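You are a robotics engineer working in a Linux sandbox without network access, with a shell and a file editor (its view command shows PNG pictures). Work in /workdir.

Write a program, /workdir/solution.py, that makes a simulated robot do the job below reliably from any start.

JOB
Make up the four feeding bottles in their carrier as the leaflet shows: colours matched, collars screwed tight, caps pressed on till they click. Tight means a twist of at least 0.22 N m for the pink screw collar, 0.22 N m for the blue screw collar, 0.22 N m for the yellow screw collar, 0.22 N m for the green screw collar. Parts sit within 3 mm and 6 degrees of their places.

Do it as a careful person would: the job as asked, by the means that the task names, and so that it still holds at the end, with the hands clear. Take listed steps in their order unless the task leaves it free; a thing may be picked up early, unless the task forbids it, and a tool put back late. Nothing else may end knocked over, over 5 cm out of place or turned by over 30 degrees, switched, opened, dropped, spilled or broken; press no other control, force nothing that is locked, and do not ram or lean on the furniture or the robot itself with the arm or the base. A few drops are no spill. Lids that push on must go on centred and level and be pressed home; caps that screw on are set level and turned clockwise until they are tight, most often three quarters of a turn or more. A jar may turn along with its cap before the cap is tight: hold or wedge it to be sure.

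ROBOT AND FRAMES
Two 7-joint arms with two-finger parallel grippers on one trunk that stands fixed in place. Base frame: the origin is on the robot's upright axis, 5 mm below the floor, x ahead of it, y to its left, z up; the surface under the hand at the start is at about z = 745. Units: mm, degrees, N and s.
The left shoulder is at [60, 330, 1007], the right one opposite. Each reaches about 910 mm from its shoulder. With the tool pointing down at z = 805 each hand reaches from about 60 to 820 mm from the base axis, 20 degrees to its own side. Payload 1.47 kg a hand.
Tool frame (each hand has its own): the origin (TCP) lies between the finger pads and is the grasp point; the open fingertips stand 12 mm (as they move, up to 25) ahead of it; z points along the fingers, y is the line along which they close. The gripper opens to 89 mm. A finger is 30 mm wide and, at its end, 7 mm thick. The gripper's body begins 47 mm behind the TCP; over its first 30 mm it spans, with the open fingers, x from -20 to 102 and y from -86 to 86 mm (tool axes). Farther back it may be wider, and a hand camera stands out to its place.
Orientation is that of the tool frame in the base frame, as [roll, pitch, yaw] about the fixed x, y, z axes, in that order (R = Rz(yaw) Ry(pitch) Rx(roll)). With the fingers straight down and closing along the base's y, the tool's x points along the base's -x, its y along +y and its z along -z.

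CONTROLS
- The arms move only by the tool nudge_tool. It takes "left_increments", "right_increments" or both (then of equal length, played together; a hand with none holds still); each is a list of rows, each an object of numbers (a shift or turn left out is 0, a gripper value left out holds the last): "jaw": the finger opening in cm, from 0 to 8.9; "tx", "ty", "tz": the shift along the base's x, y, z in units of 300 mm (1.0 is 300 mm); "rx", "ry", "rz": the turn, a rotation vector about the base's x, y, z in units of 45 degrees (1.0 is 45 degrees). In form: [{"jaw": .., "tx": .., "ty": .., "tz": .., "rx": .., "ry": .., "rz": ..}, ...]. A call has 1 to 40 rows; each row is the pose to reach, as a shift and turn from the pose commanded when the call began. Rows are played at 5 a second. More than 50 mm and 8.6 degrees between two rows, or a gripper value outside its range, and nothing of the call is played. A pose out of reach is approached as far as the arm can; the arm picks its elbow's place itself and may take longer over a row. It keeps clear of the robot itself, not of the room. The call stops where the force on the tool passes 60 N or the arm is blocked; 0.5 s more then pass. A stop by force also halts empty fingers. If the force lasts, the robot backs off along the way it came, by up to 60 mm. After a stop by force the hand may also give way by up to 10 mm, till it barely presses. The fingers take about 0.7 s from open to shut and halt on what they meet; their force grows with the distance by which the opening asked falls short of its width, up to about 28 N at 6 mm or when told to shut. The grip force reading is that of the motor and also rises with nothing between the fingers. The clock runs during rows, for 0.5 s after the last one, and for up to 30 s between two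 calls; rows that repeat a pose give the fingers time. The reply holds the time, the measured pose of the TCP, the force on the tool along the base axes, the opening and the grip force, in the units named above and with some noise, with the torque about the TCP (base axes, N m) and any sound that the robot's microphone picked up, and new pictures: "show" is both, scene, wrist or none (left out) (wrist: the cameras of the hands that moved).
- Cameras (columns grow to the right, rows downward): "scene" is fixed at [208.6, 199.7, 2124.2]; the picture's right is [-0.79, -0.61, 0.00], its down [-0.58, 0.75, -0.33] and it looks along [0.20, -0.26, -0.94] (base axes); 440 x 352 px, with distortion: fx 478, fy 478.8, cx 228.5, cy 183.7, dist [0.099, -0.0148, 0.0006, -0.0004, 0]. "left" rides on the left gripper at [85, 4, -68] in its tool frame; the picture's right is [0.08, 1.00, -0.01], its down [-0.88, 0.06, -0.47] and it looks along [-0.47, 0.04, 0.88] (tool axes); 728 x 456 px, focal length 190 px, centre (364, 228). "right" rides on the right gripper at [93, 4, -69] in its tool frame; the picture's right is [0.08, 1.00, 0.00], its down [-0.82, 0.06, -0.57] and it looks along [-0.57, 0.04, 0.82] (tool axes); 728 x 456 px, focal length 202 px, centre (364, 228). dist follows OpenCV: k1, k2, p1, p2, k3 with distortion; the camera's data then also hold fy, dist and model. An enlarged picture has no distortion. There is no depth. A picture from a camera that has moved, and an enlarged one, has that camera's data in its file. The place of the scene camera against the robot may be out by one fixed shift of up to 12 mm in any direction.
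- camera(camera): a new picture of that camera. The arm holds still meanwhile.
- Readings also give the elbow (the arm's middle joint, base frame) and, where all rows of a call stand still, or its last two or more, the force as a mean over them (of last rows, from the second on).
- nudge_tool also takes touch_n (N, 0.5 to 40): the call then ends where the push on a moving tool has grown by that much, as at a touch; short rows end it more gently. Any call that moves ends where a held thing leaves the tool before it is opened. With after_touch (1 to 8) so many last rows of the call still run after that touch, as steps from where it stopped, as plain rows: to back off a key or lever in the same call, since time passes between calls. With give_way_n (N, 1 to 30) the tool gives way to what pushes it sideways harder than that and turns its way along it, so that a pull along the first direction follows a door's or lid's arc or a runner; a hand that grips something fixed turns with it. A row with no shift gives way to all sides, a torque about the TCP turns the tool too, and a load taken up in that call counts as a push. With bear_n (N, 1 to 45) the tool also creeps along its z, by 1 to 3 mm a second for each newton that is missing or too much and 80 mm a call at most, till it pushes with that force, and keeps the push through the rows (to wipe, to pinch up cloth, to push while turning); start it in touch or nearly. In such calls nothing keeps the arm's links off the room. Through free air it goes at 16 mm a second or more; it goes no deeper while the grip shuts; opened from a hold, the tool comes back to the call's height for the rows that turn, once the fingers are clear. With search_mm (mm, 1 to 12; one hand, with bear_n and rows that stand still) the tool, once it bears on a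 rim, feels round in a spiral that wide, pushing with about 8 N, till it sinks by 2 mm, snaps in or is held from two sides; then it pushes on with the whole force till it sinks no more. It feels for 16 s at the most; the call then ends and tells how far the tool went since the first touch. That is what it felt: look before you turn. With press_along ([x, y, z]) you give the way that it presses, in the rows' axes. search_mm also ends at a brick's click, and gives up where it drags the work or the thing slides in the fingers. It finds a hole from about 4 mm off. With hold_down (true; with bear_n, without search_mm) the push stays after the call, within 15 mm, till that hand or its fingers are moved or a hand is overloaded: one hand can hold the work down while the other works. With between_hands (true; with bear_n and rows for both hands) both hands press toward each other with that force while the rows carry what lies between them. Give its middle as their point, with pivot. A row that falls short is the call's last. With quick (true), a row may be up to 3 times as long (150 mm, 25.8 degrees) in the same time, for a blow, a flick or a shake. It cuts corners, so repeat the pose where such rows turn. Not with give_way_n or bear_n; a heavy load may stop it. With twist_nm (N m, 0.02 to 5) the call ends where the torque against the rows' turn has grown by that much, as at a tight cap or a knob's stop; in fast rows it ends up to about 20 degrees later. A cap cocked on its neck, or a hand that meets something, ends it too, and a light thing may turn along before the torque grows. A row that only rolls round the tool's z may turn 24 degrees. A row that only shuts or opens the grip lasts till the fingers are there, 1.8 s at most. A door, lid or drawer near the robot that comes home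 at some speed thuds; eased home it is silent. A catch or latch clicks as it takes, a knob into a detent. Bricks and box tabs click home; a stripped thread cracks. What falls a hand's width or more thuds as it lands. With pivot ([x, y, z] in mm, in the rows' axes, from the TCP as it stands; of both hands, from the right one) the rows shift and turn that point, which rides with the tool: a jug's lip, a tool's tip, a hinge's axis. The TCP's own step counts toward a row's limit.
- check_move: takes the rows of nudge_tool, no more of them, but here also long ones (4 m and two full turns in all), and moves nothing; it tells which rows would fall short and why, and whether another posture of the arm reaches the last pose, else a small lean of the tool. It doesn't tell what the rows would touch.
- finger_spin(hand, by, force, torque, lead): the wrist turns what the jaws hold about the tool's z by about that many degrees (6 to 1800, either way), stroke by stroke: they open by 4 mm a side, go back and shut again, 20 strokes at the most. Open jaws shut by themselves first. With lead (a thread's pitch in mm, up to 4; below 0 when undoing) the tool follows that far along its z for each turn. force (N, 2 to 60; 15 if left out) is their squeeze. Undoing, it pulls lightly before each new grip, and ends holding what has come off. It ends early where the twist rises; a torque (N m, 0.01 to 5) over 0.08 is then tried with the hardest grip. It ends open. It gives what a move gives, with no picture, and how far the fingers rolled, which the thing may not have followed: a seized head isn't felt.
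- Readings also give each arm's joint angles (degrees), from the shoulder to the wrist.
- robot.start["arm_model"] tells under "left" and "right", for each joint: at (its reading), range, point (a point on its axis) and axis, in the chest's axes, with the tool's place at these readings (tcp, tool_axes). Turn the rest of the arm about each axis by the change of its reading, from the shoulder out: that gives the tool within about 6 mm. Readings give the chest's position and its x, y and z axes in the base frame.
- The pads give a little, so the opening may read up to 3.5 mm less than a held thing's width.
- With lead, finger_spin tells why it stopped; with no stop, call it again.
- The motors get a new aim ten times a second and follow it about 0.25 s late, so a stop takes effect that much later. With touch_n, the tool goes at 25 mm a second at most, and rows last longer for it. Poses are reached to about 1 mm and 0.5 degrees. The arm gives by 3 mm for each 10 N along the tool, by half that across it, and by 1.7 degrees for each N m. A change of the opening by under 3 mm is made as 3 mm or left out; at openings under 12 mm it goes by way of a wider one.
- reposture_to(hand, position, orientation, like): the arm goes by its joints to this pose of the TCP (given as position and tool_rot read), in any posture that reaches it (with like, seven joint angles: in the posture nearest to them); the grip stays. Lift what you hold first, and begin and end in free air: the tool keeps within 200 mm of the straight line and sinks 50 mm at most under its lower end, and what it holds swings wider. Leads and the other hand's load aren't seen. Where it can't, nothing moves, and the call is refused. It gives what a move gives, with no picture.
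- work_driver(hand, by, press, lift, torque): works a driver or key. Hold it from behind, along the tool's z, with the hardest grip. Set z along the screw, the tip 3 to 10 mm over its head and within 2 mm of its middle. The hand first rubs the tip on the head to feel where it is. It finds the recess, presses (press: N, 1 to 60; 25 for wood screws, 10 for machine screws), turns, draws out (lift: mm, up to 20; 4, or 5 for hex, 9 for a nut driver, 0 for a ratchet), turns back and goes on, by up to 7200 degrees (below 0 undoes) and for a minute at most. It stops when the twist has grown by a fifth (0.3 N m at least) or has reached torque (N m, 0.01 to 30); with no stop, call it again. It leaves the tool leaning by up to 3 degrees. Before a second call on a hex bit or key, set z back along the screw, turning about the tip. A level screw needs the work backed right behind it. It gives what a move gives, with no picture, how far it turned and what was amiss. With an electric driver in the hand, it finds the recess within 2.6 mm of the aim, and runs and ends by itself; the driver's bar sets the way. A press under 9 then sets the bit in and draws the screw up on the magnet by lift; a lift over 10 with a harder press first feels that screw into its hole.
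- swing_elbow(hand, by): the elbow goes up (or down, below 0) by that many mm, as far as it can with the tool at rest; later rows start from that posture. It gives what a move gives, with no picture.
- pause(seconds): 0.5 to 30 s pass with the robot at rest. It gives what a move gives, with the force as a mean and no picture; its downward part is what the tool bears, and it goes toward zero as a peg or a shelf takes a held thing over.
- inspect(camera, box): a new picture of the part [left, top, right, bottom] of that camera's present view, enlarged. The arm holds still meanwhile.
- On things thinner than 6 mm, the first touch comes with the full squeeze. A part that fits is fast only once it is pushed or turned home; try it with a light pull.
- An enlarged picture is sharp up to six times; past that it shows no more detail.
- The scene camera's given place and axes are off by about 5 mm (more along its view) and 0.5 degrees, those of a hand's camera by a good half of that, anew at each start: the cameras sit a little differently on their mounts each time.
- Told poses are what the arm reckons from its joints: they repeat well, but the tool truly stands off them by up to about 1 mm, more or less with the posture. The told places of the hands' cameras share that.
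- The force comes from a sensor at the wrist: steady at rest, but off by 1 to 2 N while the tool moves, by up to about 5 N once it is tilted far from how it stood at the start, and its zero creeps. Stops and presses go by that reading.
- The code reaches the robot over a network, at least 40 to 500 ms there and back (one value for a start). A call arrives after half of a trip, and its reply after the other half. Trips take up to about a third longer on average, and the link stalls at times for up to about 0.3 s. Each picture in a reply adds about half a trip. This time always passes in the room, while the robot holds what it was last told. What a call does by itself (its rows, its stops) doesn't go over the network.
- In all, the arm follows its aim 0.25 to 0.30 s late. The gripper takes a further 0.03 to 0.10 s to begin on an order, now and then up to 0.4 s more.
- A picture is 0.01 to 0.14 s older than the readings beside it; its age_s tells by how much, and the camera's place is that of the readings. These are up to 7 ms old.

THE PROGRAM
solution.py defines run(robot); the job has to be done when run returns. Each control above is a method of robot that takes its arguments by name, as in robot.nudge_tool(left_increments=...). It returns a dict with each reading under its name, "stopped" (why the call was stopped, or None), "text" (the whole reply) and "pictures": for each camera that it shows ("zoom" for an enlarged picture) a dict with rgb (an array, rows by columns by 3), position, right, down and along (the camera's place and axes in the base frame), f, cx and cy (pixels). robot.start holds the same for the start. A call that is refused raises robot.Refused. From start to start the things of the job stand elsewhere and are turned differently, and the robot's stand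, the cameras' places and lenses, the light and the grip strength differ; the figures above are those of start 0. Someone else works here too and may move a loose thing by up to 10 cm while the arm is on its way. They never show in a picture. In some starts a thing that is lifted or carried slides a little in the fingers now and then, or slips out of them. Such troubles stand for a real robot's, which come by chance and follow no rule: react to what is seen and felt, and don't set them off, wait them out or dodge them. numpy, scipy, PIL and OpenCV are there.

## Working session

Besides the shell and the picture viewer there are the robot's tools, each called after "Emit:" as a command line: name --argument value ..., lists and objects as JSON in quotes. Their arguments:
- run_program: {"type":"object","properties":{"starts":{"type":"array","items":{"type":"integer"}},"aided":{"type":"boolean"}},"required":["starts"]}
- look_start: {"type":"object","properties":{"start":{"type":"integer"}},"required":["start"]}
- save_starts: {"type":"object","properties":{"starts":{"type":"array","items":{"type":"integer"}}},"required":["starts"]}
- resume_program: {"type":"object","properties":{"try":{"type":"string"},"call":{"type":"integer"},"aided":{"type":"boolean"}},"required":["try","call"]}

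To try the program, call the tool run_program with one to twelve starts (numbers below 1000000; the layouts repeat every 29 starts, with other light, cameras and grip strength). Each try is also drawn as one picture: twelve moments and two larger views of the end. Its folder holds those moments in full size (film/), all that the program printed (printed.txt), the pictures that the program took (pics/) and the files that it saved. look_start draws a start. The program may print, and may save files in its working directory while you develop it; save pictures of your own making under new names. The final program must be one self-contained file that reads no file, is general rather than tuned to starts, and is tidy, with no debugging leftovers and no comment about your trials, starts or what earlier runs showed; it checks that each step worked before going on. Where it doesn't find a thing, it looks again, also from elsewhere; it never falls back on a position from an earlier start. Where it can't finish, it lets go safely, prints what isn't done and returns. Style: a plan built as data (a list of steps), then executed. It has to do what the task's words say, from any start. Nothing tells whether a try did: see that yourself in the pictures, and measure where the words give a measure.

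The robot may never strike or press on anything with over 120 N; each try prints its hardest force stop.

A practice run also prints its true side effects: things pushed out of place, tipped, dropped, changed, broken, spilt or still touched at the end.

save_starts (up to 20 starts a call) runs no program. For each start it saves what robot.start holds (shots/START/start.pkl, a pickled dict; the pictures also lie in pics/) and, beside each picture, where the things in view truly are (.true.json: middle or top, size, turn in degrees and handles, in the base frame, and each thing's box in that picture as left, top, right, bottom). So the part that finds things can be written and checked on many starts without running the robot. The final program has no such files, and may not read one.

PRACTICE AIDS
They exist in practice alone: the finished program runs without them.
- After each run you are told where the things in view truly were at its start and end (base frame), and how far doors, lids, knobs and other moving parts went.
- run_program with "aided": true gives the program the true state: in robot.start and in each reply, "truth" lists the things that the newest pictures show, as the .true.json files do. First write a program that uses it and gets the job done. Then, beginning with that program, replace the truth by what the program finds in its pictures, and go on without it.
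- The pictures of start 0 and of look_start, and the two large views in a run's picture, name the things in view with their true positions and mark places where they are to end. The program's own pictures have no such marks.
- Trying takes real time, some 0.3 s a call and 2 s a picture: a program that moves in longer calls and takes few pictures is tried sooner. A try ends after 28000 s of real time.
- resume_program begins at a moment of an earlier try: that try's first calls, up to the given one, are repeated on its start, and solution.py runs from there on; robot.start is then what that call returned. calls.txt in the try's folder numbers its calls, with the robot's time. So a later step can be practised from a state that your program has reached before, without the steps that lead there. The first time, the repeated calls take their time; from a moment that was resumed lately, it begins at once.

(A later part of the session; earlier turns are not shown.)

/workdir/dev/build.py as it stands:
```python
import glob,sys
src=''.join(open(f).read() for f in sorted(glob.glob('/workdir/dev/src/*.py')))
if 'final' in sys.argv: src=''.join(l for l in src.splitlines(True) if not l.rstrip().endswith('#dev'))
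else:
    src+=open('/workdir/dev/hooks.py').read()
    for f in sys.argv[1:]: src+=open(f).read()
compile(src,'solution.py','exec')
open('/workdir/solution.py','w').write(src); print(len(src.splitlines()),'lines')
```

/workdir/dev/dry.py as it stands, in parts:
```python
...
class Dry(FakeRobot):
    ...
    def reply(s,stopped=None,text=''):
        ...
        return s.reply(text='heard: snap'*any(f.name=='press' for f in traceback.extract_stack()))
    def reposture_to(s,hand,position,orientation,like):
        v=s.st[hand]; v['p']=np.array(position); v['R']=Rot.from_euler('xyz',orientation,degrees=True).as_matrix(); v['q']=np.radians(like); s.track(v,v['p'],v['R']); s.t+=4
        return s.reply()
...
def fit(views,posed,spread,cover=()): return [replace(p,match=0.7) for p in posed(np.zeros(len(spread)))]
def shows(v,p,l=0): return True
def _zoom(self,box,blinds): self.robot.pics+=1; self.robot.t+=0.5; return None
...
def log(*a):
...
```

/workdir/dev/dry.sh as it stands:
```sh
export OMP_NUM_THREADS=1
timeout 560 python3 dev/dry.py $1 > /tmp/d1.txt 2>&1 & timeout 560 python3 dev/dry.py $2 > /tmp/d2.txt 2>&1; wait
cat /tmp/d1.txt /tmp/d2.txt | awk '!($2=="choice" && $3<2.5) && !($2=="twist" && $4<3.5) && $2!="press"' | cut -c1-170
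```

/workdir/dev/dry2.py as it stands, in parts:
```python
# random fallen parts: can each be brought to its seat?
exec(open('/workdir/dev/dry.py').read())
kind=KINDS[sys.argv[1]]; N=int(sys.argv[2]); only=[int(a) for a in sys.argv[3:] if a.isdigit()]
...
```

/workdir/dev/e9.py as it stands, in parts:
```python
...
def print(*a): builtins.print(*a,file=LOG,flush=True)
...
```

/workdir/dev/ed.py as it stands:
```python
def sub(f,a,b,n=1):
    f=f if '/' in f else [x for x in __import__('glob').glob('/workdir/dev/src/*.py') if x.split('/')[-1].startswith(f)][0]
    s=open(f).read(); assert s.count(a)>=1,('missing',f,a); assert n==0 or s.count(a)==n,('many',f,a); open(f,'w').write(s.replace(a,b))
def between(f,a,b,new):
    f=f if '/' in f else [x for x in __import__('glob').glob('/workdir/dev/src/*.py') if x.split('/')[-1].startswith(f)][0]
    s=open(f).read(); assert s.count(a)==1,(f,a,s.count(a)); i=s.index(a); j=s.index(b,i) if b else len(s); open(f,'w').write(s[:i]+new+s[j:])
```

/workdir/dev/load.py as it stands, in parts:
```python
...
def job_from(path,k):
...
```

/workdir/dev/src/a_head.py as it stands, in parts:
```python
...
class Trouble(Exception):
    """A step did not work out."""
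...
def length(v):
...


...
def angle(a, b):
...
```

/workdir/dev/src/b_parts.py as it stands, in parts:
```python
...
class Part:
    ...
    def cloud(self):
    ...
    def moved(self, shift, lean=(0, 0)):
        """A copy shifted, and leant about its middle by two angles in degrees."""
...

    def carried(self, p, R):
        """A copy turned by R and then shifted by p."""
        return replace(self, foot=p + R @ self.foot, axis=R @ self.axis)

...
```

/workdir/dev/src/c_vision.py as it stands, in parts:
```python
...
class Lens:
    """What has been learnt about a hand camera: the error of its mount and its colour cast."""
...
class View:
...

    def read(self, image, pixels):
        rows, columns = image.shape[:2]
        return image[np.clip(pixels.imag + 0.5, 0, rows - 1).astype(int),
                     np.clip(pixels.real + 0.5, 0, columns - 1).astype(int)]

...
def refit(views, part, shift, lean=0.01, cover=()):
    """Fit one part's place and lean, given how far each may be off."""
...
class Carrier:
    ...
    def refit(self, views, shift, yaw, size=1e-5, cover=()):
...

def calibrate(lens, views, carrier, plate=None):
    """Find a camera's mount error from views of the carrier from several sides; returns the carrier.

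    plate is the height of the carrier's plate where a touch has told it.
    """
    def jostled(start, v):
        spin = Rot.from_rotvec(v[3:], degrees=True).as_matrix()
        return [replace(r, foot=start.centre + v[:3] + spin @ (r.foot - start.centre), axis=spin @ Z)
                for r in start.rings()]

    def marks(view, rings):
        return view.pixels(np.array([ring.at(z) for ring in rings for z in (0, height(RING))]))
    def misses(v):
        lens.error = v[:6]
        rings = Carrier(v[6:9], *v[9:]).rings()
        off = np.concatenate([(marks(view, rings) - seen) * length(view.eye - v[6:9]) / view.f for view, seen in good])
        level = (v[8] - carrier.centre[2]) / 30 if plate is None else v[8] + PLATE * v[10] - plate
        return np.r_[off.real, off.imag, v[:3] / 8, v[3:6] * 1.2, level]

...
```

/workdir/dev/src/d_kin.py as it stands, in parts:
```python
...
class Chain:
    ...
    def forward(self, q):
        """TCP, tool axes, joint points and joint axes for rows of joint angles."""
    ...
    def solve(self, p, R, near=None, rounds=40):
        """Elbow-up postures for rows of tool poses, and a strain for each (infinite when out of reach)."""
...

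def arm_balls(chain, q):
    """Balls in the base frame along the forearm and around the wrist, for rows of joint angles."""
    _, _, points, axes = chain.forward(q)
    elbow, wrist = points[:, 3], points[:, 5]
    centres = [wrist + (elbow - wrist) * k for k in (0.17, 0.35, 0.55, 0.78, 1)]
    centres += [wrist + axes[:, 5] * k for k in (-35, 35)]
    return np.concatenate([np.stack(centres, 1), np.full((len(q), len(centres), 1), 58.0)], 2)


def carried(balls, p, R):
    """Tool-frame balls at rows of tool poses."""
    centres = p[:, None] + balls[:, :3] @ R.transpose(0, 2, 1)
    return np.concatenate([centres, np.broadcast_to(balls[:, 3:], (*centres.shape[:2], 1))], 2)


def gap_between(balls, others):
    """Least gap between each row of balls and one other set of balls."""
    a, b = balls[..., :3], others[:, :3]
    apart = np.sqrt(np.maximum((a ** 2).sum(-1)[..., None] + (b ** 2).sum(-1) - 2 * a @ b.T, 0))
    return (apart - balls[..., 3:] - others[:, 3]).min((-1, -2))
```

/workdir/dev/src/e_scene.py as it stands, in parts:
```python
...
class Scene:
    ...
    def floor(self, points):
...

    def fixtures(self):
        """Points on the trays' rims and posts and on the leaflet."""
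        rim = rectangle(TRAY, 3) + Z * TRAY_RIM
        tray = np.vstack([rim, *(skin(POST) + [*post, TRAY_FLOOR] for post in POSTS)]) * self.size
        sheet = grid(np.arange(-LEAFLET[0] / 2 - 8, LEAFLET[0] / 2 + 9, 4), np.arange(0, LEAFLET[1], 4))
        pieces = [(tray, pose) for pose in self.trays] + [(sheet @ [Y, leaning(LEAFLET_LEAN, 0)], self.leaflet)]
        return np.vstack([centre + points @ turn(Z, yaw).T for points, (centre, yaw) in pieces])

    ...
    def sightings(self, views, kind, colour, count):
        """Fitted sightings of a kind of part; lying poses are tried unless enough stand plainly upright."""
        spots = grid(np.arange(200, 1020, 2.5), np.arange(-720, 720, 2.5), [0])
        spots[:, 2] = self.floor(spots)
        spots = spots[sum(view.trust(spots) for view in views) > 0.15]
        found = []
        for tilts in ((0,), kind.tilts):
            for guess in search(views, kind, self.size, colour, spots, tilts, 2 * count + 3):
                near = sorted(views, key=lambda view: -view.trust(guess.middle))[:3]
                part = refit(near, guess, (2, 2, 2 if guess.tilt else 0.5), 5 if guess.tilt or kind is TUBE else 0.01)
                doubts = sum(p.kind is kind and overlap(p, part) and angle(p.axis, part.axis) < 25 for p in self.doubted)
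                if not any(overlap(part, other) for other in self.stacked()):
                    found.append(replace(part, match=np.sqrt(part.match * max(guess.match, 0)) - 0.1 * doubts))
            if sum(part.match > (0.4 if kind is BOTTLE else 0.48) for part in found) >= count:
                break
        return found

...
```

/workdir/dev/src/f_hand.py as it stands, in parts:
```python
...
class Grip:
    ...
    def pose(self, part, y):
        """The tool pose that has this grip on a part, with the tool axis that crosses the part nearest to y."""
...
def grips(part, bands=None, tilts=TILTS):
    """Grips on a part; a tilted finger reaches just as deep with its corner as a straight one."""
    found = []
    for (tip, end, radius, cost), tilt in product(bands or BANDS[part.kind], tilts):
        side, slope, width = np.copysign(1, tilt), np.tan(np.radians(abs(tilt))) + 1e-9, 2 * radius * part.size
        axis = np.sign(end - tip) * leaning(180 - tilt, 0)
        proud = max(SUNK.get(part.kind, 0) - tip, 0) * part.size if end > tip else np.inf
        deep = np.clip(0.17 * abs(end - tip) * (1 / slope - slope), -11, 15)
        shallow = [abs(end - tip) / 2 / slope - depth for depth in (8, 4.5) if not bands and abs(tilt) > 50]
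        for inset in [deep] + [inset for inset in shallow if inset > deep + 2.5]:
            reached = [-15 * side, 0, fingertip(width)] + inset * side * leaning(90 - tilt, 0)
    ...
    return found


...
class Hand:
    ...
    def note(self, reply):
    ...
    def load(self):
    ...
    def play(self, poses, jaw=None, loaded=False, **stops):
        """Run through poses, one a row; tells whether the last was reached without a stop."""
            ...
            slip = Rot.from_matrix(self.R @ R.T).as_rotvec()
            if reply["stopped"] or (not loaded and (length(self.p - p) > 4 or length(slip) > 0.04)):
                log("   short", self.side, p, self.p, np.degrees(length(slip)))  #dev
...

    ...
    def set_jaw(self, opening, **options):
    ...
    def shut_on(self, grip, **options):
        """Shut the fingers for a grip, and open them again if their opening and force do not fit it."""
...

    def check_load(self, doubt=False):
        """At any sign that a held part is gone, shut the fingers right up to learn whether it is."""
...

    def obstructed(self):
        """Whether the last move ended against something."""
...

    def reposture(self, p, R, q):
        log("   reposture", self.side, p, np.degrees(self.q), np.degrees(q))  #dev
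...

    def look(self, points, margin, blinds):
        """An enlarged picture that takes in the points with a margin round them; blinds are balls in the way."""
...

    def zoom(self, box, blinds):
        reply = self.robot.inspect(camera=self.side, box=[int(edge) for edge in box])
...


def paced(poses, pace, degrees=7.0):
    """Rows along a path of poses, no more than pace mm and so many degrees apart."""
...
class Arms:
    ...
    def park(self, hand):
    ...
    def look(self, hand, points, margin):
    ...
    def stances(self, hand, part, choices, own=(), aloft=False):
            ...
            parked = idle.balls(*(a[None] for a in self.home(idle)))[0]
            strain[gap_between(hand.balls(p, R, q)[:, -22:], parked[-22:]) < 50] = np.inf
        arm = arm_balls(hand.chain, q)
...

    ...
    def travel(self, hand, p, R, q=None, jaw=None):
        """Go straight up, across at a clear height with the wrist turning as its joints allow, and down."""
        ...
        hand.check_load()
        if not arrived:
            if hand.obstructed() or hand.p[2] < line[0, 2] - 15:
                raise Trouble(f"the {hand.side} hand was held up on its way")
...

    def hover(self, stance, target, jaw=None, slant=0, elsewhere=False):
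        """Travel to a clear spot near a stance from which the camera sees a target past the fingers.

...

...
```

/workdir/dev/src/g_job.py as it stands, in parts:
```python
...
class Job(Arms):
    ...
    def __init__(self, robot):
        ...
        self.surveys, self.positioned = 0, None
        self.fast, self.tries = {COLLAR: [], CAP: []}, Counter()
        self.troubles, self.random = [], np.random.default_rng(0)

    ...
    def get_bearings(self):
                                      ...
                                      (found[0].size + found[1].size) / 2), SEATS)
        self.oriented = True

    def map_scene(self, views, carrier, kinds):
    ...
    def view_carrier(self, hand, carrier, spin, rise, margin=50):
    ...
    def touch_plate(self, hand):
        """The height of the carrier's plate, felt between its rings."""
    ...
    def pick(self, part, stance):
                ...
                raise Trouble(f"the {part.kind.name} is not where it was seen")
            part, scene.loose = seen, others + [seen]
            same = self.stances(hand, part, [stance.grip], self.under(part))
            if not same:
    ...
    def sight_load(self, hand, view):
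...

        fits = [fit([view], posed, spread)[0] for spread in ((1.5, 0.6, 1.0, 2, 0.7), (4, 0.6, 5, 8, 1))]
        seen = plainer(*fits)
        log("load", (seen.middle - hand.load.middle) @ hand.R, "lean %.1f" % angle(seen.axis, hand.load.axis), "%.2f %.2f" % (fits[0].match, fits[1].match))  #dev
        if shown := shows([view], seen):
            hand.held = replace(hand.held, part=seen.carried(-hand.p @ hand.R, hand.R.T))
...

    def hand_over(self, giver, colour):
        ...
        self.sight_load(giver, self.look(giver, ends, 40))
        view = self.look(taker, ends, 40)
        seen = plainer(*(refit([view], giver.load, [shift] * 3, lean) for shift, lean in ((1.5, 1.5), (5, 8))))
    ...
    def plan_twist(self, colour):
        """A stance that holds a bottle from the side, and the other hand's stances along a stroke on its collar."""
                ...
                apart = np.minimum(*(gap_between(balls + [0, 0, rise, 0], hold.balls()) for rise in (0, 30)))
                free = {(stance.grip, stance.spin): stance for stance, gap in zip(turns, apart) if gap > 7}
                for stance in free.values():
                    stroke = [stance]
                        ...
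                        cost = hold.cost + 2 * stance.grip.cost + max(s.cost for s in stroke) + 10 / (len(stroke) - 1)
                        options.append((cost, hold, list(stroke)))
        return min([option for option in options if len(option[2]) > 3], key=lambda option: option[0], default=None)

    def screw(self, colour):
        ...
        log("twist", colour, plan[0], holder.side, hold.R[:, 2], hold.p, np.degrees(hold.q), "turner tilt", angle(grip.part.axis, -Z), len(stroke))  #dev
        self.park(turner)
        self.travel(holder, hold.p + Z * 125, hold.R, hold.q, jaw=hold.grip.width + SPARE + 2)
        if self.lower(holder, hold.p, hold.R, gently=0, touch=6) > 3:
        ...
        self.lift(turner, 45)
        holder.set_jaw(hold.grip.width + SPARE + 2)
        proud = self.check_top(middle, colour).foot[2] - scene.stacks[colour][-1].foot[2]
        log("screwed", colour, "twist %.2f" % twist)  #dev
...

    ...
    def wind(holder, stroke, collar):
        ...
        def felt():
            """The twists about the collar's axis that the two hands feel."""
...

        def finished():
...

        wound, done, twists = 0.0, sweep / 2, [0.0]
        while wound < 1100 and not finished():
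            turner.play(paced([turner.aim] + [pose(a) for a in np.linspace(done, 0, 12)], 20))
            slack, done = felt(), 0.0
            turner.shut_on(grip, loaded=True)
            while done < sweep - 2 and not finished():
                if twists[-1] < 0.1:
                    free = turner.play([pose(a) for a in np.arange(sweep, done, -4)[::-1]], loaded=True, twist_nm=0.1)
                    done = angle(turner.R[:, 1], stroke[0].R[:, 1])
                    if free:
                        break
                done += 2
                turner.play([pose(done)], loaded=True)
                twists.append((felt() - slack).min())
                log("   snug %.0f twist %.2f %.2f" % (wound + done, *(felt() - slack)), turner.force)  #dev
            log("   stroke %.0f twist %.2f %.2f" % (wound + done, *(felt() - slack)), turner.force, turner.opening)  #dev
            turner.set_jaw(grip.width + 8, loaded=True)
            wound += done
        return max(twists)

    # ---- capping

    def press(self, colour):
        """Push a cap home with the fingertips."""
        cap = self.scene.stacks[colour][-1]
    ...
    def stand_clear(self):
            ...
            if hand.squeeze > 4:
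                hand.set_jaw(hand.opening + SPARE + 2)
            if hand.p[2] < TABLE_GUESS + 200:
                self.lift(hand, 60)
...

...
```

View /workdir/pics/a.png

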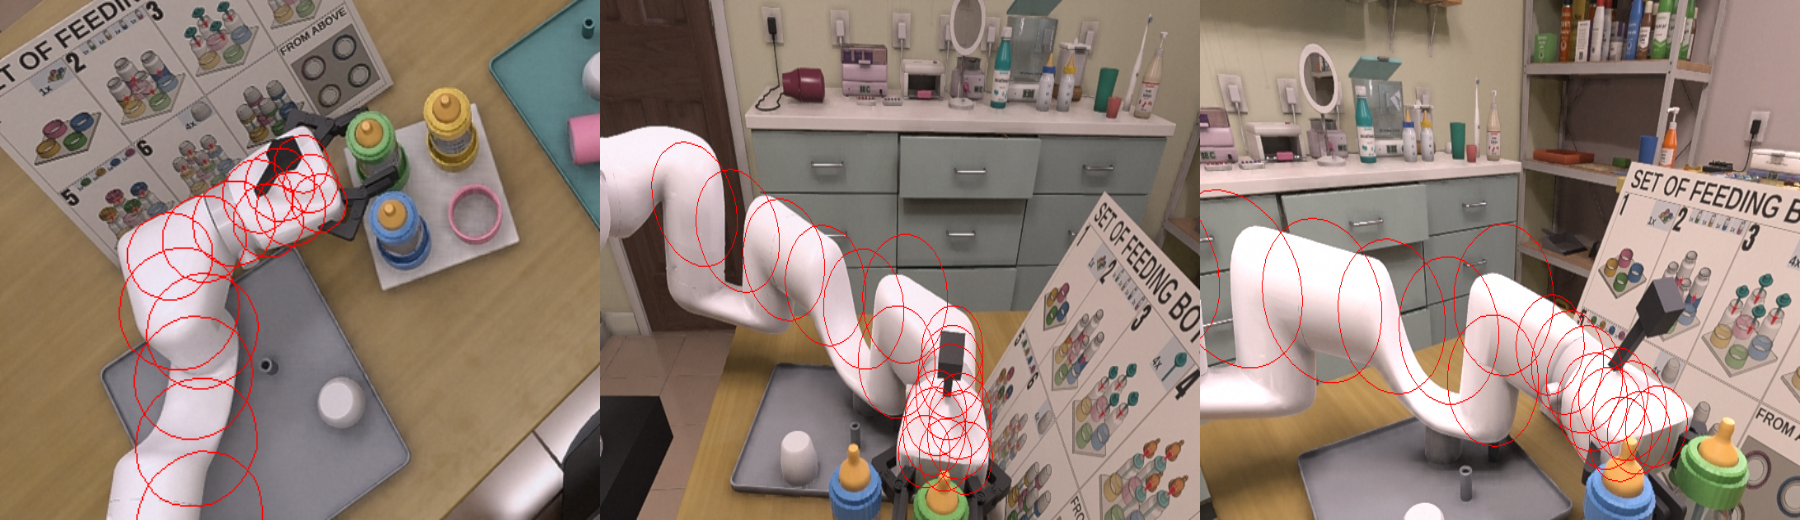

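```bash
cd /workdir && cat > /tmp/e.py <<'E'
exec(open('dev/ed.py').read())
between('d','def arm_balls','def carried','''def arm_balls(chain, q):
    """Balls in the base frame from the arm's foot to its wrist, for rows of joint angles."""
    points, axes = (np.swapaxes(rows, 0, 1) for rows in chain.forward(q)[2:])
    shoulder, elbow, wrist = points[[0, 3, 5]]
    back = axes[4] * np.sign((axes[4] * (elbow - wrist)).sum(1, keepdims=True))
    balls = [(shoulder - Z * 110, 70), ((shoulder + points[2]) / 2, 65), ((elbow + wrist + back * 240) / 2, 58)]
    balls += [(wrist + back * far, 50) for far in (120, 180, 240)]
    for side in (1, -1):
        balls += [(shoulder + side * axes[1] * 55, 70), (elbow + side * axes[3] * 60, 62),
                  (wrist + side * axes[5] * 42, 52), (wrist + side * axes[5] * 42 + back * 65, 48)]
    return np.stack([np.c_[centres, np.full(len(q), radius)] for centres, radius in balls], 1)


def bulky(balls):
    """Of rows of balls, only those of the arm and of the gripper's thick end."""
    return balls[..., balls.reshape(-1, *balls.shape[-2:])[0, :, 3] > 35, :]


''')
sub('f','gap_between(hand.balls(p, R, q)[:, -22:], parked[-22:]) < 50','gap_between(bulky(hand.balls(p, R, q)), bulky(parked)) < 50')
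sub('f','''            if reply["stopped"] or (not loaded''','''            if reply["stopped"] or self.fell_short() or (not loaded''')
sub('f','''    def reposture(self''','''    def fell_short(self):
        return "out of reach" in self.reply["text"]

    def raise_elbow(self):
        """The arm picks its elbow's place itself and may let it sag on the way; swing it up again."""
        upright, strain = self.chain.solve(self.p[None], self.R[None])
        sag = np.subtract(*self.chain.forward(np.vstack([upright, self.q]))[2][:, 3, 2])
        if sag > 20 and strain[0] < np.inf:
            log("   sag", self.side, sag, np.degrees(self.q), np.degrees(upright[0]))  #dev
            self.note(self.robot.swing_elbow(hand=self.side, by=float(sag)))
            log("   swung", np.degrees(self.q), self.p - self.aim[0])  #dev

    def reposture(self''')
between('f','''        if not arrived:
''','''    def hover''','''        if not arrived and hand.obstructed():
            raise Trouble(f"the {hand.side} hand was held up on its way")
        hand.raise_elbow()
        if not arrived:
            if hand.p[2] > line[0, 2] - 15:
                hand.reposture(line[-1] + Z * 30, R, q)
            if length((hand.p - p)[:2]) > 25 or not hand.go(p, R):
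                raise Trouble(f"the {hand.side} hand did not reach its goal")
            hand.check_load()

''')
sub('c','''    def read(self, image, pixels):''','''    def unsqueezed(self, centre, R, ratio):
        """The view in which a part looks round again that has been squeezed to a ratio of its width along R's y."""
        warp, view = R * [min(1 / ratio, 1.02), ratio, 1] @ R.T, copy(self)
        view.told = centre + np.linalg.solve(warp, self.eye - centre), warp @ self.axes
        view.lens = Lens(gain=self.lens.gain)
        return view

    def read(self, image, pixels):''')
sub('f','''    def zoom(self, box, blinds):''','''    def load_view(self, view):
        """A view of the held part that allows for its being squeezed oval."""
        ratio = np.clip((self.opening + 0.3) / self.held.width, 0.75, 1) if self.held.part.kind in SQUEEZE else 1
        return view.unsqueezed(self.load.middle, self.R, ratio)

    def zoom(self, box, blinds):''')
sub('g','''        fits = [fit([view], posed, spread)[0]''','''        view = hand.load_view(view)
        fits = [fit([view], posed, spread)[0]''')
sub('g','if shown := shows([view], seen):','if shown := shows([view], seen, 0.52):')
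sub('g','view = self.look(taker, ends, 40)','view = giver.load_view(self.look(taker, ends, 40))')
# calibration with one size
sub('c','def calibrate(lens, views, carrier, plate=None):','def calibrate(lens, views, carrier, plate=None, size=None):')
sub('c','''    plate is the height of the carrier's plate where a touch has told it.''','''    The height of the carrier's plate and its size are given where they are known already.''')
sub('c','v[3:6] * 1.2, level]','v[3:6] * 1.2, level, 3000 * (v[10] - size) if size else 0]')
between('g','''        found = []
        for hand in self.hands[::-1]:''','''        self.oriented = True''','''        felt = {}
        for hand in self.hands[::-1]:
            felt[hand] = self.touch_plate(hand)
            seen = carrier.refit([self.view_carrier(hand, carrier, 0, 175)], (3, 3, 2), 1)
            if seen.match < 0.45 or abs(felt[hand] - plate) > 9.5:
                raise Trouble("the carrier is not where it was seen")
        size = None
        for _ in range(2):
            found = [calibrate(hand.lens, close[hand], carrier, felt[hand], size) for hand in self.hands]
            size = (found[0].size + found[1].size) / 2
            [log("calibrated", h.side, h.lens.error, c.centre, c.yaw, "%.3f" % c.size, felt[h]) for h, c in zip(self.hands, found)]  #dev
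        self.map_scene(views, Carrier((found[0].centre + found[1].centre) / 2, found[0].yaw, size), SEATS)
''')
sub('e','''    def fixtures(self):''','''    def grounded(self, part):
        """A sighting, raised if need be so that it does not reach into what it rests on."""
        points = part.cloud()
        return part.moved(Z * max(0, self.floor(points).min() - points[:, 2].min()))

    def fixtures(self):''')
sub('e','found.append(replace(part, match=np.sqrt(part.match * max(guess.match, 0)) - 0.1 * doubts))','found.append(replace(self.grounded(part), match=np.sqrt(part.match * max(guess.match, 0)) - 0.1 * doubts))')
sub('g','''            part, scene.loose = seen, others + [seen]
''','''            part = scene.grounded(seen)
            scene.loose = others + [part]
''')
# twisting
sub('g','''        self.fast, self.tries = {COLLAR: [], CAP: []}, Counter()''','''        self.fast, self.tries, self.holds = {COLLAR: [], CAP: []}, Counter(), []''')
between('g','''                free = {(stance.grip''','''                for stance in free.values():''','''                arms_apart = gap_between(bulky(balls), bulky(hold.balls()))
                free = {(stance.grip, stance.spin): replace(stance, cost=stance.cost + 4 * np.exp(-wide / 15))
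                        for stance, gap, wide in zip(turns, apart, arms_apart) if gap > 7 and wide > 15}
                tried = sum(old.hand is holder and length(old.p - hold.p) < 30 and angle(old.R[:, 2], hold.R[:, 2]) < 25
                            for old in self.holds)
''')
sub('g','options.append((cost, hold, list(stroke)))','options.append((cost + 2 * tried, hold, list(stroke)))')
sub('g','''        self.park(turner)
        self.travel(holder,''','''        self.holds.append(hold)
        self.park(turner)
        self.travel(holder,''')
sub('g','''        holder.set_jaw(hold.grip.width + SPARE + 2)
''','''        holder.back_off()
''')
sub('g','''                hand.set_jaw(hand.opening + SPARE + 2)
''','''                hand.back_off()
''')
sub('f','''    def check_load(self''','''    def back_off(self):
        """Let go of something that stands, and draw back a little so that it cannot cling to a finger."""
        self.set_jaw(self.opening + SPARE + 2)
        self.go(self.aim[0] - self.R[:, 2] * 12, pace=4)

    def check_load(self''')
between('g','''        wound, done, twists = 0.0''','''    # ---- capping''','''        wound, done, twists = 0.0, sweep / 2, [0.0]
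        while wound < 1100 and not finished():
            back = turner.play(paced([turner.aim] + [pose(a) for a in np.linspace(done, 0, 12)], 20))
            begun = done = 0.0 if back else angle(turner.R[:, 1], stroke[0].R[:, 1])
            slack = felt()
            turner.shut_on(grip, loaded=True)
            while done < sweep - 2 and not finished() and not turner.fell_short():
                if twists[-1] < 0.1:
                    free = turner.play([pose(a) for a in np.arange(sweep, done, -4)[::-1]], loaded=True, twist_nm=0.1)
                    done = max(done, angle(turner.R[:, 1], stroke[0].R[:, 1]))
                    if free or turner.fell_short():
                        break
                done += 2
                turner.go(*pose(done), loaded=True)
                twists.append((felt() - slack).min())
                log("   snug %.0f twist %.2f %.2f" % (wound + done, *(felt() - slack)), turner.force)  #dev
            log("   stroke %.0f twist %.2f %.2f" % (wound + done, *(felt() - slack)), turner.force, turner.opening)  #dev
            turner.set_jaw(grip.width + 8, loaded=True)
            wound += done - begun
            if done - begun < 15:
                break
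        return max(twists)

''')
sub('dev/dry.py','''    def reposture_to(''','''    def swing_elbow(s,hand,by):
        v=s.st[hand]; v['q']=v['h'].chain.solve(v['p'][None],v['R'][None])[0][0]; s.t+=2; return s.reply()
    def reposture_to(''')
E
python3 /tmp/e.py && python3 dev/build.py && cat > /tmp/t.py <<'E'
exec(open('/workdir/dev/load.py').read())
for f,k in (('runs/020_start34/s26.pkl',34),('runs/020_start32/s16.pkl',32),('runs/020_start52/s16.pkl',52)):
    j=job_from(f,k)
    for c in COLOURS:
        t=time.time(); cost,hold,st=j.plan_twist(c); print(k,c,'%.2f'%cost,hold.hand.side,hold.R[:,2],np.degrees(hold.q).round(),angle(st[0].grip.part.axis,-Z).round(),len(st),gap_between(bulky(np.array([s.balls() for s in st])),bulky(hold.balls())).min().round(),'%.1f'%(time.time()-t))
E
python3 /tmp/t.py
```

```text
1928 lines
34 pink 2.34 left [-0.63 -0.75 -0.17] [ -10.   64.    8.   68.   44.  111. -142.] 12.0 12 73.0 0.9
34 blue 2.36 right [-0.5   0.86 -0.05] [  11.   66.    8.   68.   72.   94. -134.] 12.0 12 116.0 1.6
34 green 2.71 right [-0.34  0.94 -0.05] [  13.   45.    6.  108.   84.   85. -152.] 12.0 12 116.0 2.7
34 yellow 2.31 right [ 1.   -0.   -0.05] [  78.   47.   -5.  106. -100.   78.  154.] 0.0 12 84.0 2.1
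32 pink 2.06 right [ 0.86 -0.5  -0.05] [ 73.  53.  -7.  93. -78.  88. 146.] 0.0 12 99.0 2.5
32 blue 1.92 right [ 0.86 -0.5  -0.05] [ 73.  69.  -9.  65. -75.  90. 133.] 0.0 12 111.0 2.0
32 green 2.92 left [-0.17 -0.98 -0.05] [ -10.   61.    8.   82.   71.   92. -142.] 12.0 9 124.0 0.7
32 yellow 2.03 left [ 0.5   0.86 -0.05] [ 59.  71.  -9.  61. -64. 102. 133.] 0.0 12 93.0 1.9
52 pink 1.93 right [ 0.86 -0.5  -0.05] [ 64.  73.  -9.  56. -80.  84. 129.] 0.0 12 111.0 1.8
52 blue 4.13 left [-0.   -1.   -0.05] [ -10.   69.    8.   64.   77.   88. -132.] 32.0 6 112.0 0.5
52 green 3.88 right [ 0.    0.98 -0.17] [   8.   71.    8.   56.   82.   71. -125.] 32.0 8 105.0 0.5
52 yellow 2.78 right [-0.17  0.98 -0.05] [   5.   64.    8.   74.   82.   84. -137.] 0.0 10 111.0 1.7
```

```bash
cd /workdir && sed -i 's/^def shows(v,p,l=0): return True/def shows(v,p,l=0): return True\nHand.load_view=lambda s,v:v/' dev/dry.py && bash dev/dry.sh "8 19 1 16" "14 5 17 28" | grep -v "handover\|choice"
```

```text
===== 8
left 0 sim 830 calls 304 pics 74 cpu 71
===== 19
left 0 sim 805 calls 299 pics 72 cpu 63
===== 1
  31.2 slide Carrier(centre=array([713.65, -65.8 , 741.7 ]), yaw=np.float64(-103.77823133712191), size=np.float64(1.05972248193806), match=0.0) Carrier(centre=array([673.
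 438.7 twist pink 3.79 left [-0.   -0.98 -0.17] [723.88  -1.11 830.14] [   5.02   68.74    7.98   59.26   80.85   73.09 -126.28] turner tilt 22.00 6
 511.7 twist blue 4.46 right [ 0.    0.98 -0.17] [ 720.86 -113.51  830.14] [  -6.01   66.17    7.94   63.79   74.82   81.24 -128.65] turner tilt 40.00 6
left 0 sim 845 calls 303 pics 74 cpu 62
===== 16
Traceback (most recent call last):
  File "/workdir/dev/dry.py", line 67, in <module>
    j=job_from(f'dev/scenes/{k}.pkl',k); r=j.hands[0].robot; r.setup(j)
  File "<string>", line 73, in job_from
FileNotFoundError: [Errno 2] No such file or directory: 'dev/scenes/16.pkl'
===== 14
 461.9 twist pink 4.07 left [-0.17 -0.97 -0.17] [685.66 158.68 836.01] [ -10.61   68.18    8.04   58.92   65.48   93.53 -128.07] turner tilt 32.00 6
left 0 sim 857 calls 309 pics 76 cpu 73
===== 5
left 0 sim 844 calls 307 pics 74 cpu 70
===== 17
left 0 sim 839 calls 305 pics 74 cpu 70
===== 28
Traceback (most recent call last):
  File "/workdir/dev/dry.py", line 67, in <module>
    j=job_from(f'dev/scenes/{k}.pkl',k); r=j.hands[0].robot; r.setup(j)
  File "<string>", line 73, in job_from
FileNotFoundError: [Errno 2] No such file or directory: 'dev/scenes/28.pkl'
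```

Emit:
run_program --starts '[32,34,31,38,39,40]'

```text
start 32: the program ran to its end; ended at 1445 s after 634 calls; force stops 0; side effects: none; picture: runs/023_start32/film.png
truly, at the start (base frame, mm): bottle carrier middle [555.0, 88.0, 759.0], turned 70.0 degrees; pink feeding bottle middle [572.0, 320.0, 799.0], turned -135.0 degrees; vent tube middle [599.0, 386.0, 782.0], turned 156.0 degrees; latex teat middle [453.0, 414.0, 764.0], turned 112.0 degrees; blue feeding bottle middle [582.0, -287.0, 799.0], turned 28.0 degrees; vent tube middle [496.0, 350.0, 782.0], turned 23.0 degrees; latex teat middle [388.0, 378.0, 764.0], turned -91.0 degrees; yellow feeding bottle middle [582.0, -126.0, 799.0], turned -135.0 degrees; vent tube middle [676.0, -227.0, 755.0], turned 166.0 degrees; latex teat middle [458.0, -197.0, 764.0], turned 18.0 degrees; green feeding bottle middle [600.0, 460.0, 799.0], turned -51.0 degrees; vent tube middle [516.0, -243.0, 782.0], turned 57.0 degrees; latex teat middle [381.0, -233.0, 764.0], turned 98.0 degrees; pink screw collar middle [395.0, 454.0, 757.0], turned -146.0 degrees; teat cap middle [533.0, 435.0, 765.0], turned 161.0 degrees; blue screw collar middle [385.0, -150.0, 757.0], turned -23.0 degrees
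truly, at the end (base frame, mm): bottle carrier middle [504.0, 73.0, 759.0], turned 68.0 degrees; pink feeding bottle middle [446.0, 48.0, 804.0], turned 154.0 degrees; vent tube middle [529.0, 15.0, 834.0], turned 117.0 degrees; latex teat middle [529.0, 15.0, 878.0], turned 82.0 degrees; blue feeding bottle middle [478.0, 130.0, 804.0], turned 67.0 degrees; vent tube middle [446.0, 47.0, 834.0], turned -17.0 degrees; latex teat middle [447.0, 48.0, 878.0], turned -132.0 degrees; yellow feeding bottle middle [529.0, 15.0, 804.0], turned -115.0 degrees; vent tube middle [562.0, 98.0, 834.0], turned 172.0 degrees; latex teat middle [561.0, 97.0, 878.0], turned 37.0 degrees; green feeding bottle middle [561.0, 98.0, 804.0], turned -82.0 degrees; vent tube middle [478.0, 130.0, 834.0], turned 98.0 degrees; latex teat middle [478.0, 129.0, 878.0], turned 79.0 degrees; pink screw collar middle [446.0, 48.0, 858.0], turned 73.0 degrees; teat cap middle [561.0, 98.0, 882.0], turned 122.0 degrees; blue screw collar middle [478.0, 130.0, 858.0], turned -143.0 degrees
find the carrier and the parts: the carrier is not where it was seen
All four bottles are made up.

start 34: the program ran to its end; ended at 1761 s after 670 calls; force stops 0; side effects: none; picture: runs/023_start34/film.png
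truly, at the start (base frame, mm): bottle carrier middle [493.0, 119.0, 766.0], turned -81.0 degrees; pink feeding bottle middle [627.0, -248.0, 808.0], turned 73.0 degrees; vent tube middle [687.0, 487.0, 782.0], turned 14.0 degrees; latex teat middle [457.0, 430.0, 771.0], turned 65.0 degrees; blue feeding bottle middle [629.0, -78.0, 808.0], turned 24.0 degrees; vent tube middle [538.0, 370.0, 791.0], turned -160.0 degrees; latex teat middle [380.0, 408.0, 771.0], turned 62.0 degrees; yellow feeding bottle middle [583.0, 328.0, 808.0], turned 28.0 degrees; vent tube middle [735.0, -172.0, 761.0], turned -174.0 degrees; latex teat middle [496.0, -141.0, 771.0], turned 112.0 degrees; green feeding bottle middle [588.0, 521.0, 808.0], turned 45.0 degrees; vent tube middle [568.0, -201.0, 791.0], turned 91.0 degrees; latex teat middle [413.0, -181.0, 771.0], turned 70.0 degrees; pink screw collar middle [400.0, 481.0, 763.0], turned -149.0 degrees; teat cap middle [556.0, 453.0, 773.0], turned -171.0 degrees; blue screw collar middle [486.0, -46.0, 763.0], turned 6.0 degrees
truly, at the end (base frame, mm): bottle carrier middle [493.0, 119.0, 766.0], turned -81.0 degrees; pink feeding bottle middle [533.0, 173.0, 814.0], turned 123.0 degrees; vent tube middle [454.0, 65.0, 846.0], turned 173.0 degrees; latex teat middle [533.0, 173.0, 893.0], turned 44.0 degrees; blue feeding bottle middle [547.0, 78.0, 814.0], turned 44.0 degrees; vent tube middle [547.0, 77.0, 846.0], turned 16.0 degrees; latex teat middle [439.0, 157.0, 893.0], turned 38.0 degrees; yellow feeding bottle middle [438.0, 158.0, 814.0], turned 17.0 degrees; vent tube middle [533.0, 173.0, 846.0], turned 176.0 degrees; latex teat middle [546.0, 78.0, 893.0], turned 106.0 degrees; green feeding bottle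 middle [454.0, 65.0, 814.0], turned -7.0 degrees; vent tube middle [439.0, 158.0, 846.0], turned 131.0 degrees; latex teat middle [453.0, 65.0, 893.0], turned 41.0 degrees; pink screw collar middle [533.0, 173.0, 871.0], turned 76.0 degrees; teat cap middle [547.0, 78.0, 897.0], turned 159.0 degrees; blue screw collar middle [547.0, 78.0, 871.0], turned -25.0 degrees
put in the vent tubes: the tube is not where it was seen
All four bottles are made up.

start 31: the program ran to its end; ended at 1472 s after 614 calls; force stops 0; side effects: none; picture: runs/023_start31/film.png
truly, at the start (base frame, mm): bottle carrier middle [527.0, 11.0, 749.0], turned -97.0 degrees; pink feeding bottle middle [494.0, -359.0, 790.0], turned -173.0 degrees; vent tube middle [632.0, 283.0, 773.0], turned -14.0 degrees; latex teat middle [482.0, 314.0, 754.0], turned -91.0 degrees; blue feeding bottle middle [531.0, -170.0, 790.0], turned 158.0 degrees; vent tube middle [571.0, 250.0, 773.0], turned -23.0 degrees; latex teat middle [426.0, 270.0, 754.0], turned 67.0 degrees; yellow feeding bottle middle [637.0, 398.0, 790.0], turned 133.0 degrees; vent tube middle [535.0, -280.0, 749.0], turned -43.0 degrees; latex teat middle [378.0, -269.0, 754.0], turned -67.0 degrees; green feeding bottle middle [641.0, 217.0, 790.0], turned 49.0 degrees; vent tube middle [438.0, -289.0, 773.0], turned -16.0 degrees; latex teat middle [312.0, -265.0, 754.0], turned -75.0 degrees; pink screw collar middle [315.0, -196.0, 746.0], turned 18.0 degrees; teat cap middle [581.0, 322.0, 755.0], turned -4.0 degrees; blue screw collar middle [431.0, 381.0, 746.0], turned -103.0 degrees
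truly, at the end (base frame, mm): bottle carrier middle [529.0, 11.0, 749.0], turned -98.0 degrees; pink feeding bottle middle [580.0, 52.0, 796.0], turned -139.0 degrees; vent tube middle [581.0, 52.0, 828.0], turned -44.0 degrees; latex teat middle [568.0, -42.0, 873.0], turned -151.0 degrees; blue feeding bottle middle [568.0, -42.0, 796.0], turned 168.0 degrees; vent tube middle [568.0, -41.0, 828.0], turned -53.0 degrees; latex teat middle [489.0, 64.0, 873.0], turned 37.0 degrees; yellow feeding bottle middle [489.0, 64.0, 796.0], turned 93.0 degrees; vent tube middle [476.0, -27.0, 828.0], turned -160.0 degrees; latex teat middle [581.0, 52.0, 873.0], turned -48.0 degrees; green feeding bottle middle [476.0, -28.0, 796.0], turned 51.0 degrees; vent tube middle [489.0, 64.0, 828.0], turned 9.0 degrees; latex teat middle [476.0, -28.0, 873.0], turned -57.0 degrees; pink screw collar middle [580.0, 52.0, 852.0], turned -107.0 degrees; teat cap middle [580.0, 52.0, 878.0], turned -74.0 degrees; blue screw collar middle [568.0, -42.0, 852.0], turned 107.0 degrees
put on the teats: the teat slipped out of the left hand
All four bottles are made up.

start 38: the program ran to its end; ended at 1669 s after 723 calls; force stops 0; side effects: none; picture: runs/023_start38/film.png
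truly, at the start (base frame, mm): bottle carrier middle [568.0, 150.0, 765.0], turned 90.0 degrees; pink feeding bottle middle [678.0, -34.0, 804.0], turned -87.0 degrees; vent tube middle [690.0, 423.0, 762.0], turned 79.0 degrees; latex teat middle [526.0, 427.0, 769.0], turned 59.0 degrees; blue feeding bottle middle [649.0, 509.0, 804.0], turned 101.0 degrees; vent tube middle [575.0, 381.0, 788.0], turned -132.0 degrees; latex teat middle [466.0, 351.0, 769.0], turned 118.0 degrees; yellow feeding bottle middle [674.0, 334.0, 804.0], turned 97.0 degrees; vent tube middle [818.0, -207.0, 761.0], turned -158.0 degrees; latex teat middle [559.0, -156.0, 769.0], turned 165.0 degrees; green feeding bottle middle [698.0, -189.0, 804.0], turned 149.0 degrees; vent tube middle [635.0, -158.0, 788.0], turned -35.0 degrees; latex teat middle [480.0, -192.0, 769.0], turned 116.0 degrees; pink screw collar middle [561.0, -57.0, 762.0], turned 139.0 degrees; teat cap middle [620.0, 437.0, 771.0], turned 116.0 degrees; blue screw collar middle [460.0, 461.0, 762.0], turned 92.0 degrees
truly, at the end (base frame, mm): bottle carrier middle [568.0, 150.0, 765.0], turned 89.0 degrees; pink feeding bottle middle [522.0, 106.0, 810.0], turned -76.0 degrees; vent tube middle [522.0, 106.0, 840.0], turned 160.0 degrees; latex teat middle [613.0, 194.0, 883.0], turned 18.0 degrees; blue feeding bottle middle [524.0, 195.0, 810.0], turned 61.0 degrees; vent tube middle [612.0, 104.0, 840.0], turned -168.0 degrees; latex teat middle [612.0, 104.0, 883.0], turned 98.0 degrees; yellow feeding bottle middle [612.0, 105.0, 810.0], turned 66.0 degrees; vent tube middle [613.0, 194.0, 840.0], turned -155.0 degrees; latex teat middle [525.0, 194.0, 883.0], turned -167.0 degrees; green feeding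 bottle middle [613.0, 194.0, 810.0], turned 168.0 degrees; vent tube middle [525.0, 194.0, 840.0], turned 48.0 degrees; latex teat middle [523.0, 106.0, 883.0], turned 87.0 degrees; pink screw collar middle [522.0, 106.0, 863.0], turned -42.0 degrees; teat cap middle [613.0, 194.0, 887.0], turned 96.0 degrees; blue screw collar middle [524.0, 195.0, 863.0], turned -130.0 degrees
stand the bottles in their pockets: the green pocket is not as it was left
put in the vent tubes: the tube needs another grip
put in the vent tubes: the tube is not where it was seen
All four bottles are made up.

start 39: the program ran to its end; ended at 1350 s after 615 calls; force stops 0; side effects: none; picture: runs/023_start39/film.png
truly, at the start (base frame, mm): bottle carrier middle [509.0, -66.0, 765.0], turned -1.0 degrees; pink feeding bottle middle [750.0, -300.0, 802.0], turned 102.0 degrees; vent tube middle [588.0, 189.0, 789.0], turned 38.0 degrees; latex teat middle [473.0, 206.0, 770.0], turned 89.0 degrees; blue feeding bottle middle [617.0, 282.0, 806.0], turned -35.0 degrees; vent tube middle [521.0, 167.0, 789.0], turned -91.0 degrees; latex teat middle [380.0, 175.0, 770.0], turned -44.0 degrees; yellow feeding bottle middle [524.0, -409.0, 806.0], turned 14.0 degrees; vent tube middle [535.0, -335.0, 765.0], turned 97.0 degrees; latex teat middle [379.0, -312.0, 770.0], turned -170.0 degrees; green feeding bottle middle [577.0, 115.0, 806.0], turned 162.0 degrees; vent tube middle [458.0, -349.0, 789.0], turned -37.0 degrees; latex teat middle [318.0, -341.0, 770.0], turned -4.0 degrees; pink screw collar middle [334.0, -271.0, 762.0], turned -83.0 degrees; teat cap middle [529.0, 253.0, 771.0], turned -116.0 degrees; blue screw collar middle [380.0,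 -218.0, 762.0], turned 91.0 degrees
truly, at the end (base frame, mm): bottle carrier middle [509.0, -66.0, 765.0], turned -1.0 degrees; pink feeding bottle middle [464.0, -19.0, 812.0], turned 142.0 degrees; vent tube middle [556.0, -20.0, 844.0], turned 11.0 degrees; latex teat middle [554.0, -115.0, 889.0], turned 49.0 degrees; blue feeding bottle middle [556.0, -21.0, 812.0], turned -76.0 degrees; vent tube middle [464.0, -20.0, 844.0], turned -110.0 degrees; latex teat middle [556.0, -21.0, 889.0], turned -25.0 degrees; yellow feeding bottle middle [462.0, -111.0, 812.0], turned 54.0 degrees; vent tube middle [554.0, -115.0, 844.0], turned -119.0 degrees; latex teat middle [463.0, -20.0, 889.0], turned -110.0 degrees; green feeding bottle middle [554.0, -114.0, 812.0], turned 172.0 degrees; vent tube middle [462.0, -110.0, 844.0], turned -6.0 degrees; latex teat middle [462.0, -110.0, 889.0], turned 27.0 degrees; pink screw collar middle [464.0, -19.0, 868.0], turned 2.0 degrees; teat cap middle [464.0, -19.0, 894.0], turned -145.0 degrees; blue screw collar middle [556.0, -21.0, 868.0], turned -106.0 degrees
All four bottles are made up.

start 40: the program ran to its end; ended at 1631 s after 622 calls; force stops 0; side effects: none; picture: runs/023_start40/film.png
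truly, at the start (base frame, mm): bottle carrier middle [526.0, -42.0, 759.0], turned -119.0 degrees; pink feeding bottle middle [618.0, -441.0, 802.0], turned -135.0 degrees; vent tube middle [663.0, 278.0, 784.0], turned -119.0 degrees; latex teat middle [525.0, 249.0, 764.0], turned -18.0 degrees; blue feeding bottle middle [630.0, 379.0, 802.0], turned -93.0 degrees; vent tube middle [599.0, 224.0, 784.0], turned -50.0 degrees; latex teat middle [430.0, 188.0, 764.0], turned 171.0 degrees; yellow feeding bottle middle [654.0, 183.0, 802.0], turned 86.0 degrees; vent tube middle [725.0, -359.0, 755.0], turned -118.0 degrees; latex teat middle [488.0, -321.0, 764.0], turned -59.0 degrees; green feeding bottle middle [617.0, -264.0, 802.0], turned 154.0 degrees; vent tube middle [552.0, -360.0, 784.0], turned 103.0 degrees; latex teat middle [404.0, -390.0, 764.0], turned -138.0 degrees; pink screw collar middle [465.0, -223.0, 756.0], turned -54.0 degrees; teat cap middle [594.0, 305.0, 766.0], turned 110.0 degrees; blue screw collar middle [417.0, -289.0, 756.0], turned 72.0 degrees
truly, at the end (base frame, mm): bottle carrier middle [527.0, -42.0, 759.0], turned -119.0 degrees; pink feeding bottle middle [592.0, -23.0, 809.0], turned -95.0 degrees; vent tube middle [546.0, -108.0, 842.0], turned -159.0 degrees; latex teat middle [508.0, 24.0, 889.0], turned -79.0 degrees; blue feeding bottle middle [546.0, -108.0, 809.0], turned -152.0 degrees; vent tube middle [508.0, 24.0, 842.0], turned -70.0 degrees; latex teat middle [592.0, -24.0, 889.0], turned -169.0 degrees; yellow feeding bottle middle [508.0, 23.0, 809.0], turned 75.0 degrees; vent tube middle [460.0, -60.0, 842.0], turned -44.0 degrees; latex teat middle [546.0, -108.0, 889.0], turned -59.0 degrees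; green feeding bottle middle [461.0, -60.0, 809.0], turned 172.0 degrees; vent tube middle [592.0, -24.0, 842.0], turned 133.0 degrees; latex teat middle [460.0, -59.0, 889.0], turned -100.0 degrees; pink screw collar middle [592.0, -23.0, 867.0], turned 77.0 degrees; teat cap middle [508.0, 23.0, 894.0], turned 82.0 degrees; blue screw collar middle [546.0, -108.0, 867.0], turned 165.0 degrees
All four bottles are made up.
```

```bash
cd /workdir && cat > dev/sum.sh <<'E'
for d in runs/$1_*; do echo "== $d  sags $(grep -c ' sag ' $d/log.txt) handovers $(grep -c handover $d/log.txt) again $(grep -c 'again \[' $d/log.txt) snaps $(grep -c 'snap' $d/log.txt) twists $(grep screwed $d/log.txt | awk '{printf "%s ",$5}')"; grep "TROUBLE\|told\|slide" $d/log.txt | grep -v "\['heard: snap'\]" | grep -v "elbow\|changed its posture" | cut -c1-${2:-210}; done
E
bash dev/sum.sh 023; grep -h -A2 " sag " runs/023_start32/log.txt | grep -v "^--" | cut -c1-170 | head -24
```

```text
== runs/023_start31  sags 3 handovers 0 again 4 snaps 4 twists 0.77 0.54 0.70 0.97 
 503.9    told left ['stopped in row 4 (left hand): the held thing left the tool; the commanded pose is now the measured one']
 505.3 TROUBLE put on the teats the teat slipped out of the left hand
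== runs/023_start32  sags 5 handovers 0 again 8 snaps 4 twists 0.66 0.63 0.85 0.78 
 121.5 TROUBLE find the carrier and the parts the carrier is not where it was seen
== runs/023_start34  sags 2 handovers 2 again 15 snaps 4 twists 0.65 0.62 0.68 0.50 
 473.2 TROUBLE put in the vent tubes the tube is not where it was seen
 790.9    told left ['stopped in row 1 (left hand): the held thing left the tool; the commanded pose is now the measured one']
== runs/023_start38  sags 6 handovers 1 again 16 snaps 4 twists 0.59 0.56 0.58 0.64 
 196.2 TROUBLE stand the bottles in their pockets the green pocket is not as it was left
 481.3 TROUBLE put in the vent tubes the tube needs another grip
 598.4 TROUBLE put in the vent tubes the tube is not where it was seen
 735.7    told left ['stopped in row 2 (left hand): the held thing left the tool; the commanded pose is now the measured one']
== runs/023_start39  sags 4 handovers 0 again 3 snaps 4 twists 0.57 0.64 0.78 0.64 
== runs/023_start40  sags 4 handovers 0 again 1 snaps 4 twists 0.68 0.63 0.61 0.71 
  61.2    sag left 36.97 [-28.6  35.7  67.3 101.1 -35.6  67.7 -66.5] [ 24.4  17.7   1.6 103.   -0.6  59.1 -89.5]
  62.6    swung [ -5.8  21.5  36.1 102.5 -14.2  60.8 -80.3] [-0.2 -0.1  0. ]
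  86.8 stock bottle blue [ 582.5 -287.   797.4] tilt 0 match 0.48
 145.7    sag left 29.47 [-12.5 -44.3  36.4 150.7  22.9  44.7   7.2] [ 24.2 -35.6   3.  151.2 -13.9  42.7  35.2]
 147.0    swung [ 11.1 -36.9  15.1 151.5  -2.1  41.6  26.2] [-0.1 -0.1  0. ]
 188.6    sag left 24.02 [-80.4 -38.4  35.6 136.4  25.8  68.1 -22.4] [-35.  -29.9  -0.  137.6   0.2  62.4  -0.3]
 189.9    swung [-58.2 -31.9  18.9 137.4  12.4  63.8 -10.9] [-0.4  0.3 -0.1]
 197.2    sag right 20.29 [  6.9  36.4  47.3  87.3 -27.7  68.7 -73.5] [ 40.5  27.7   2.1  88.4  -0.9  64.  -89.5]
 198.5    swung [ 23.4  29.6  24.   88.2 -12.6  64.9 -82.3] [0.2 0.2 0.4]
 207.4 stock bottle yellow [ 582.1 -126.2  796.2] tilt 0 match 0.53
 563.5    sag left 30.53 [ 22.8  51.6  46.9  75.8 -37.9  68.8  22.2] [53.  41.6 -0.1 77.6  0.1 61.2  2.8]
 564.9    swung [ 37.8  43.5  21.9  77.4 -16.8  62.5  11.9] [-0.2  0.2 -0. ]
 564.9 shows teat latex [ 458.5 -197.5  745.3] tilt 0.1 match 0.68 colour 0.92
```

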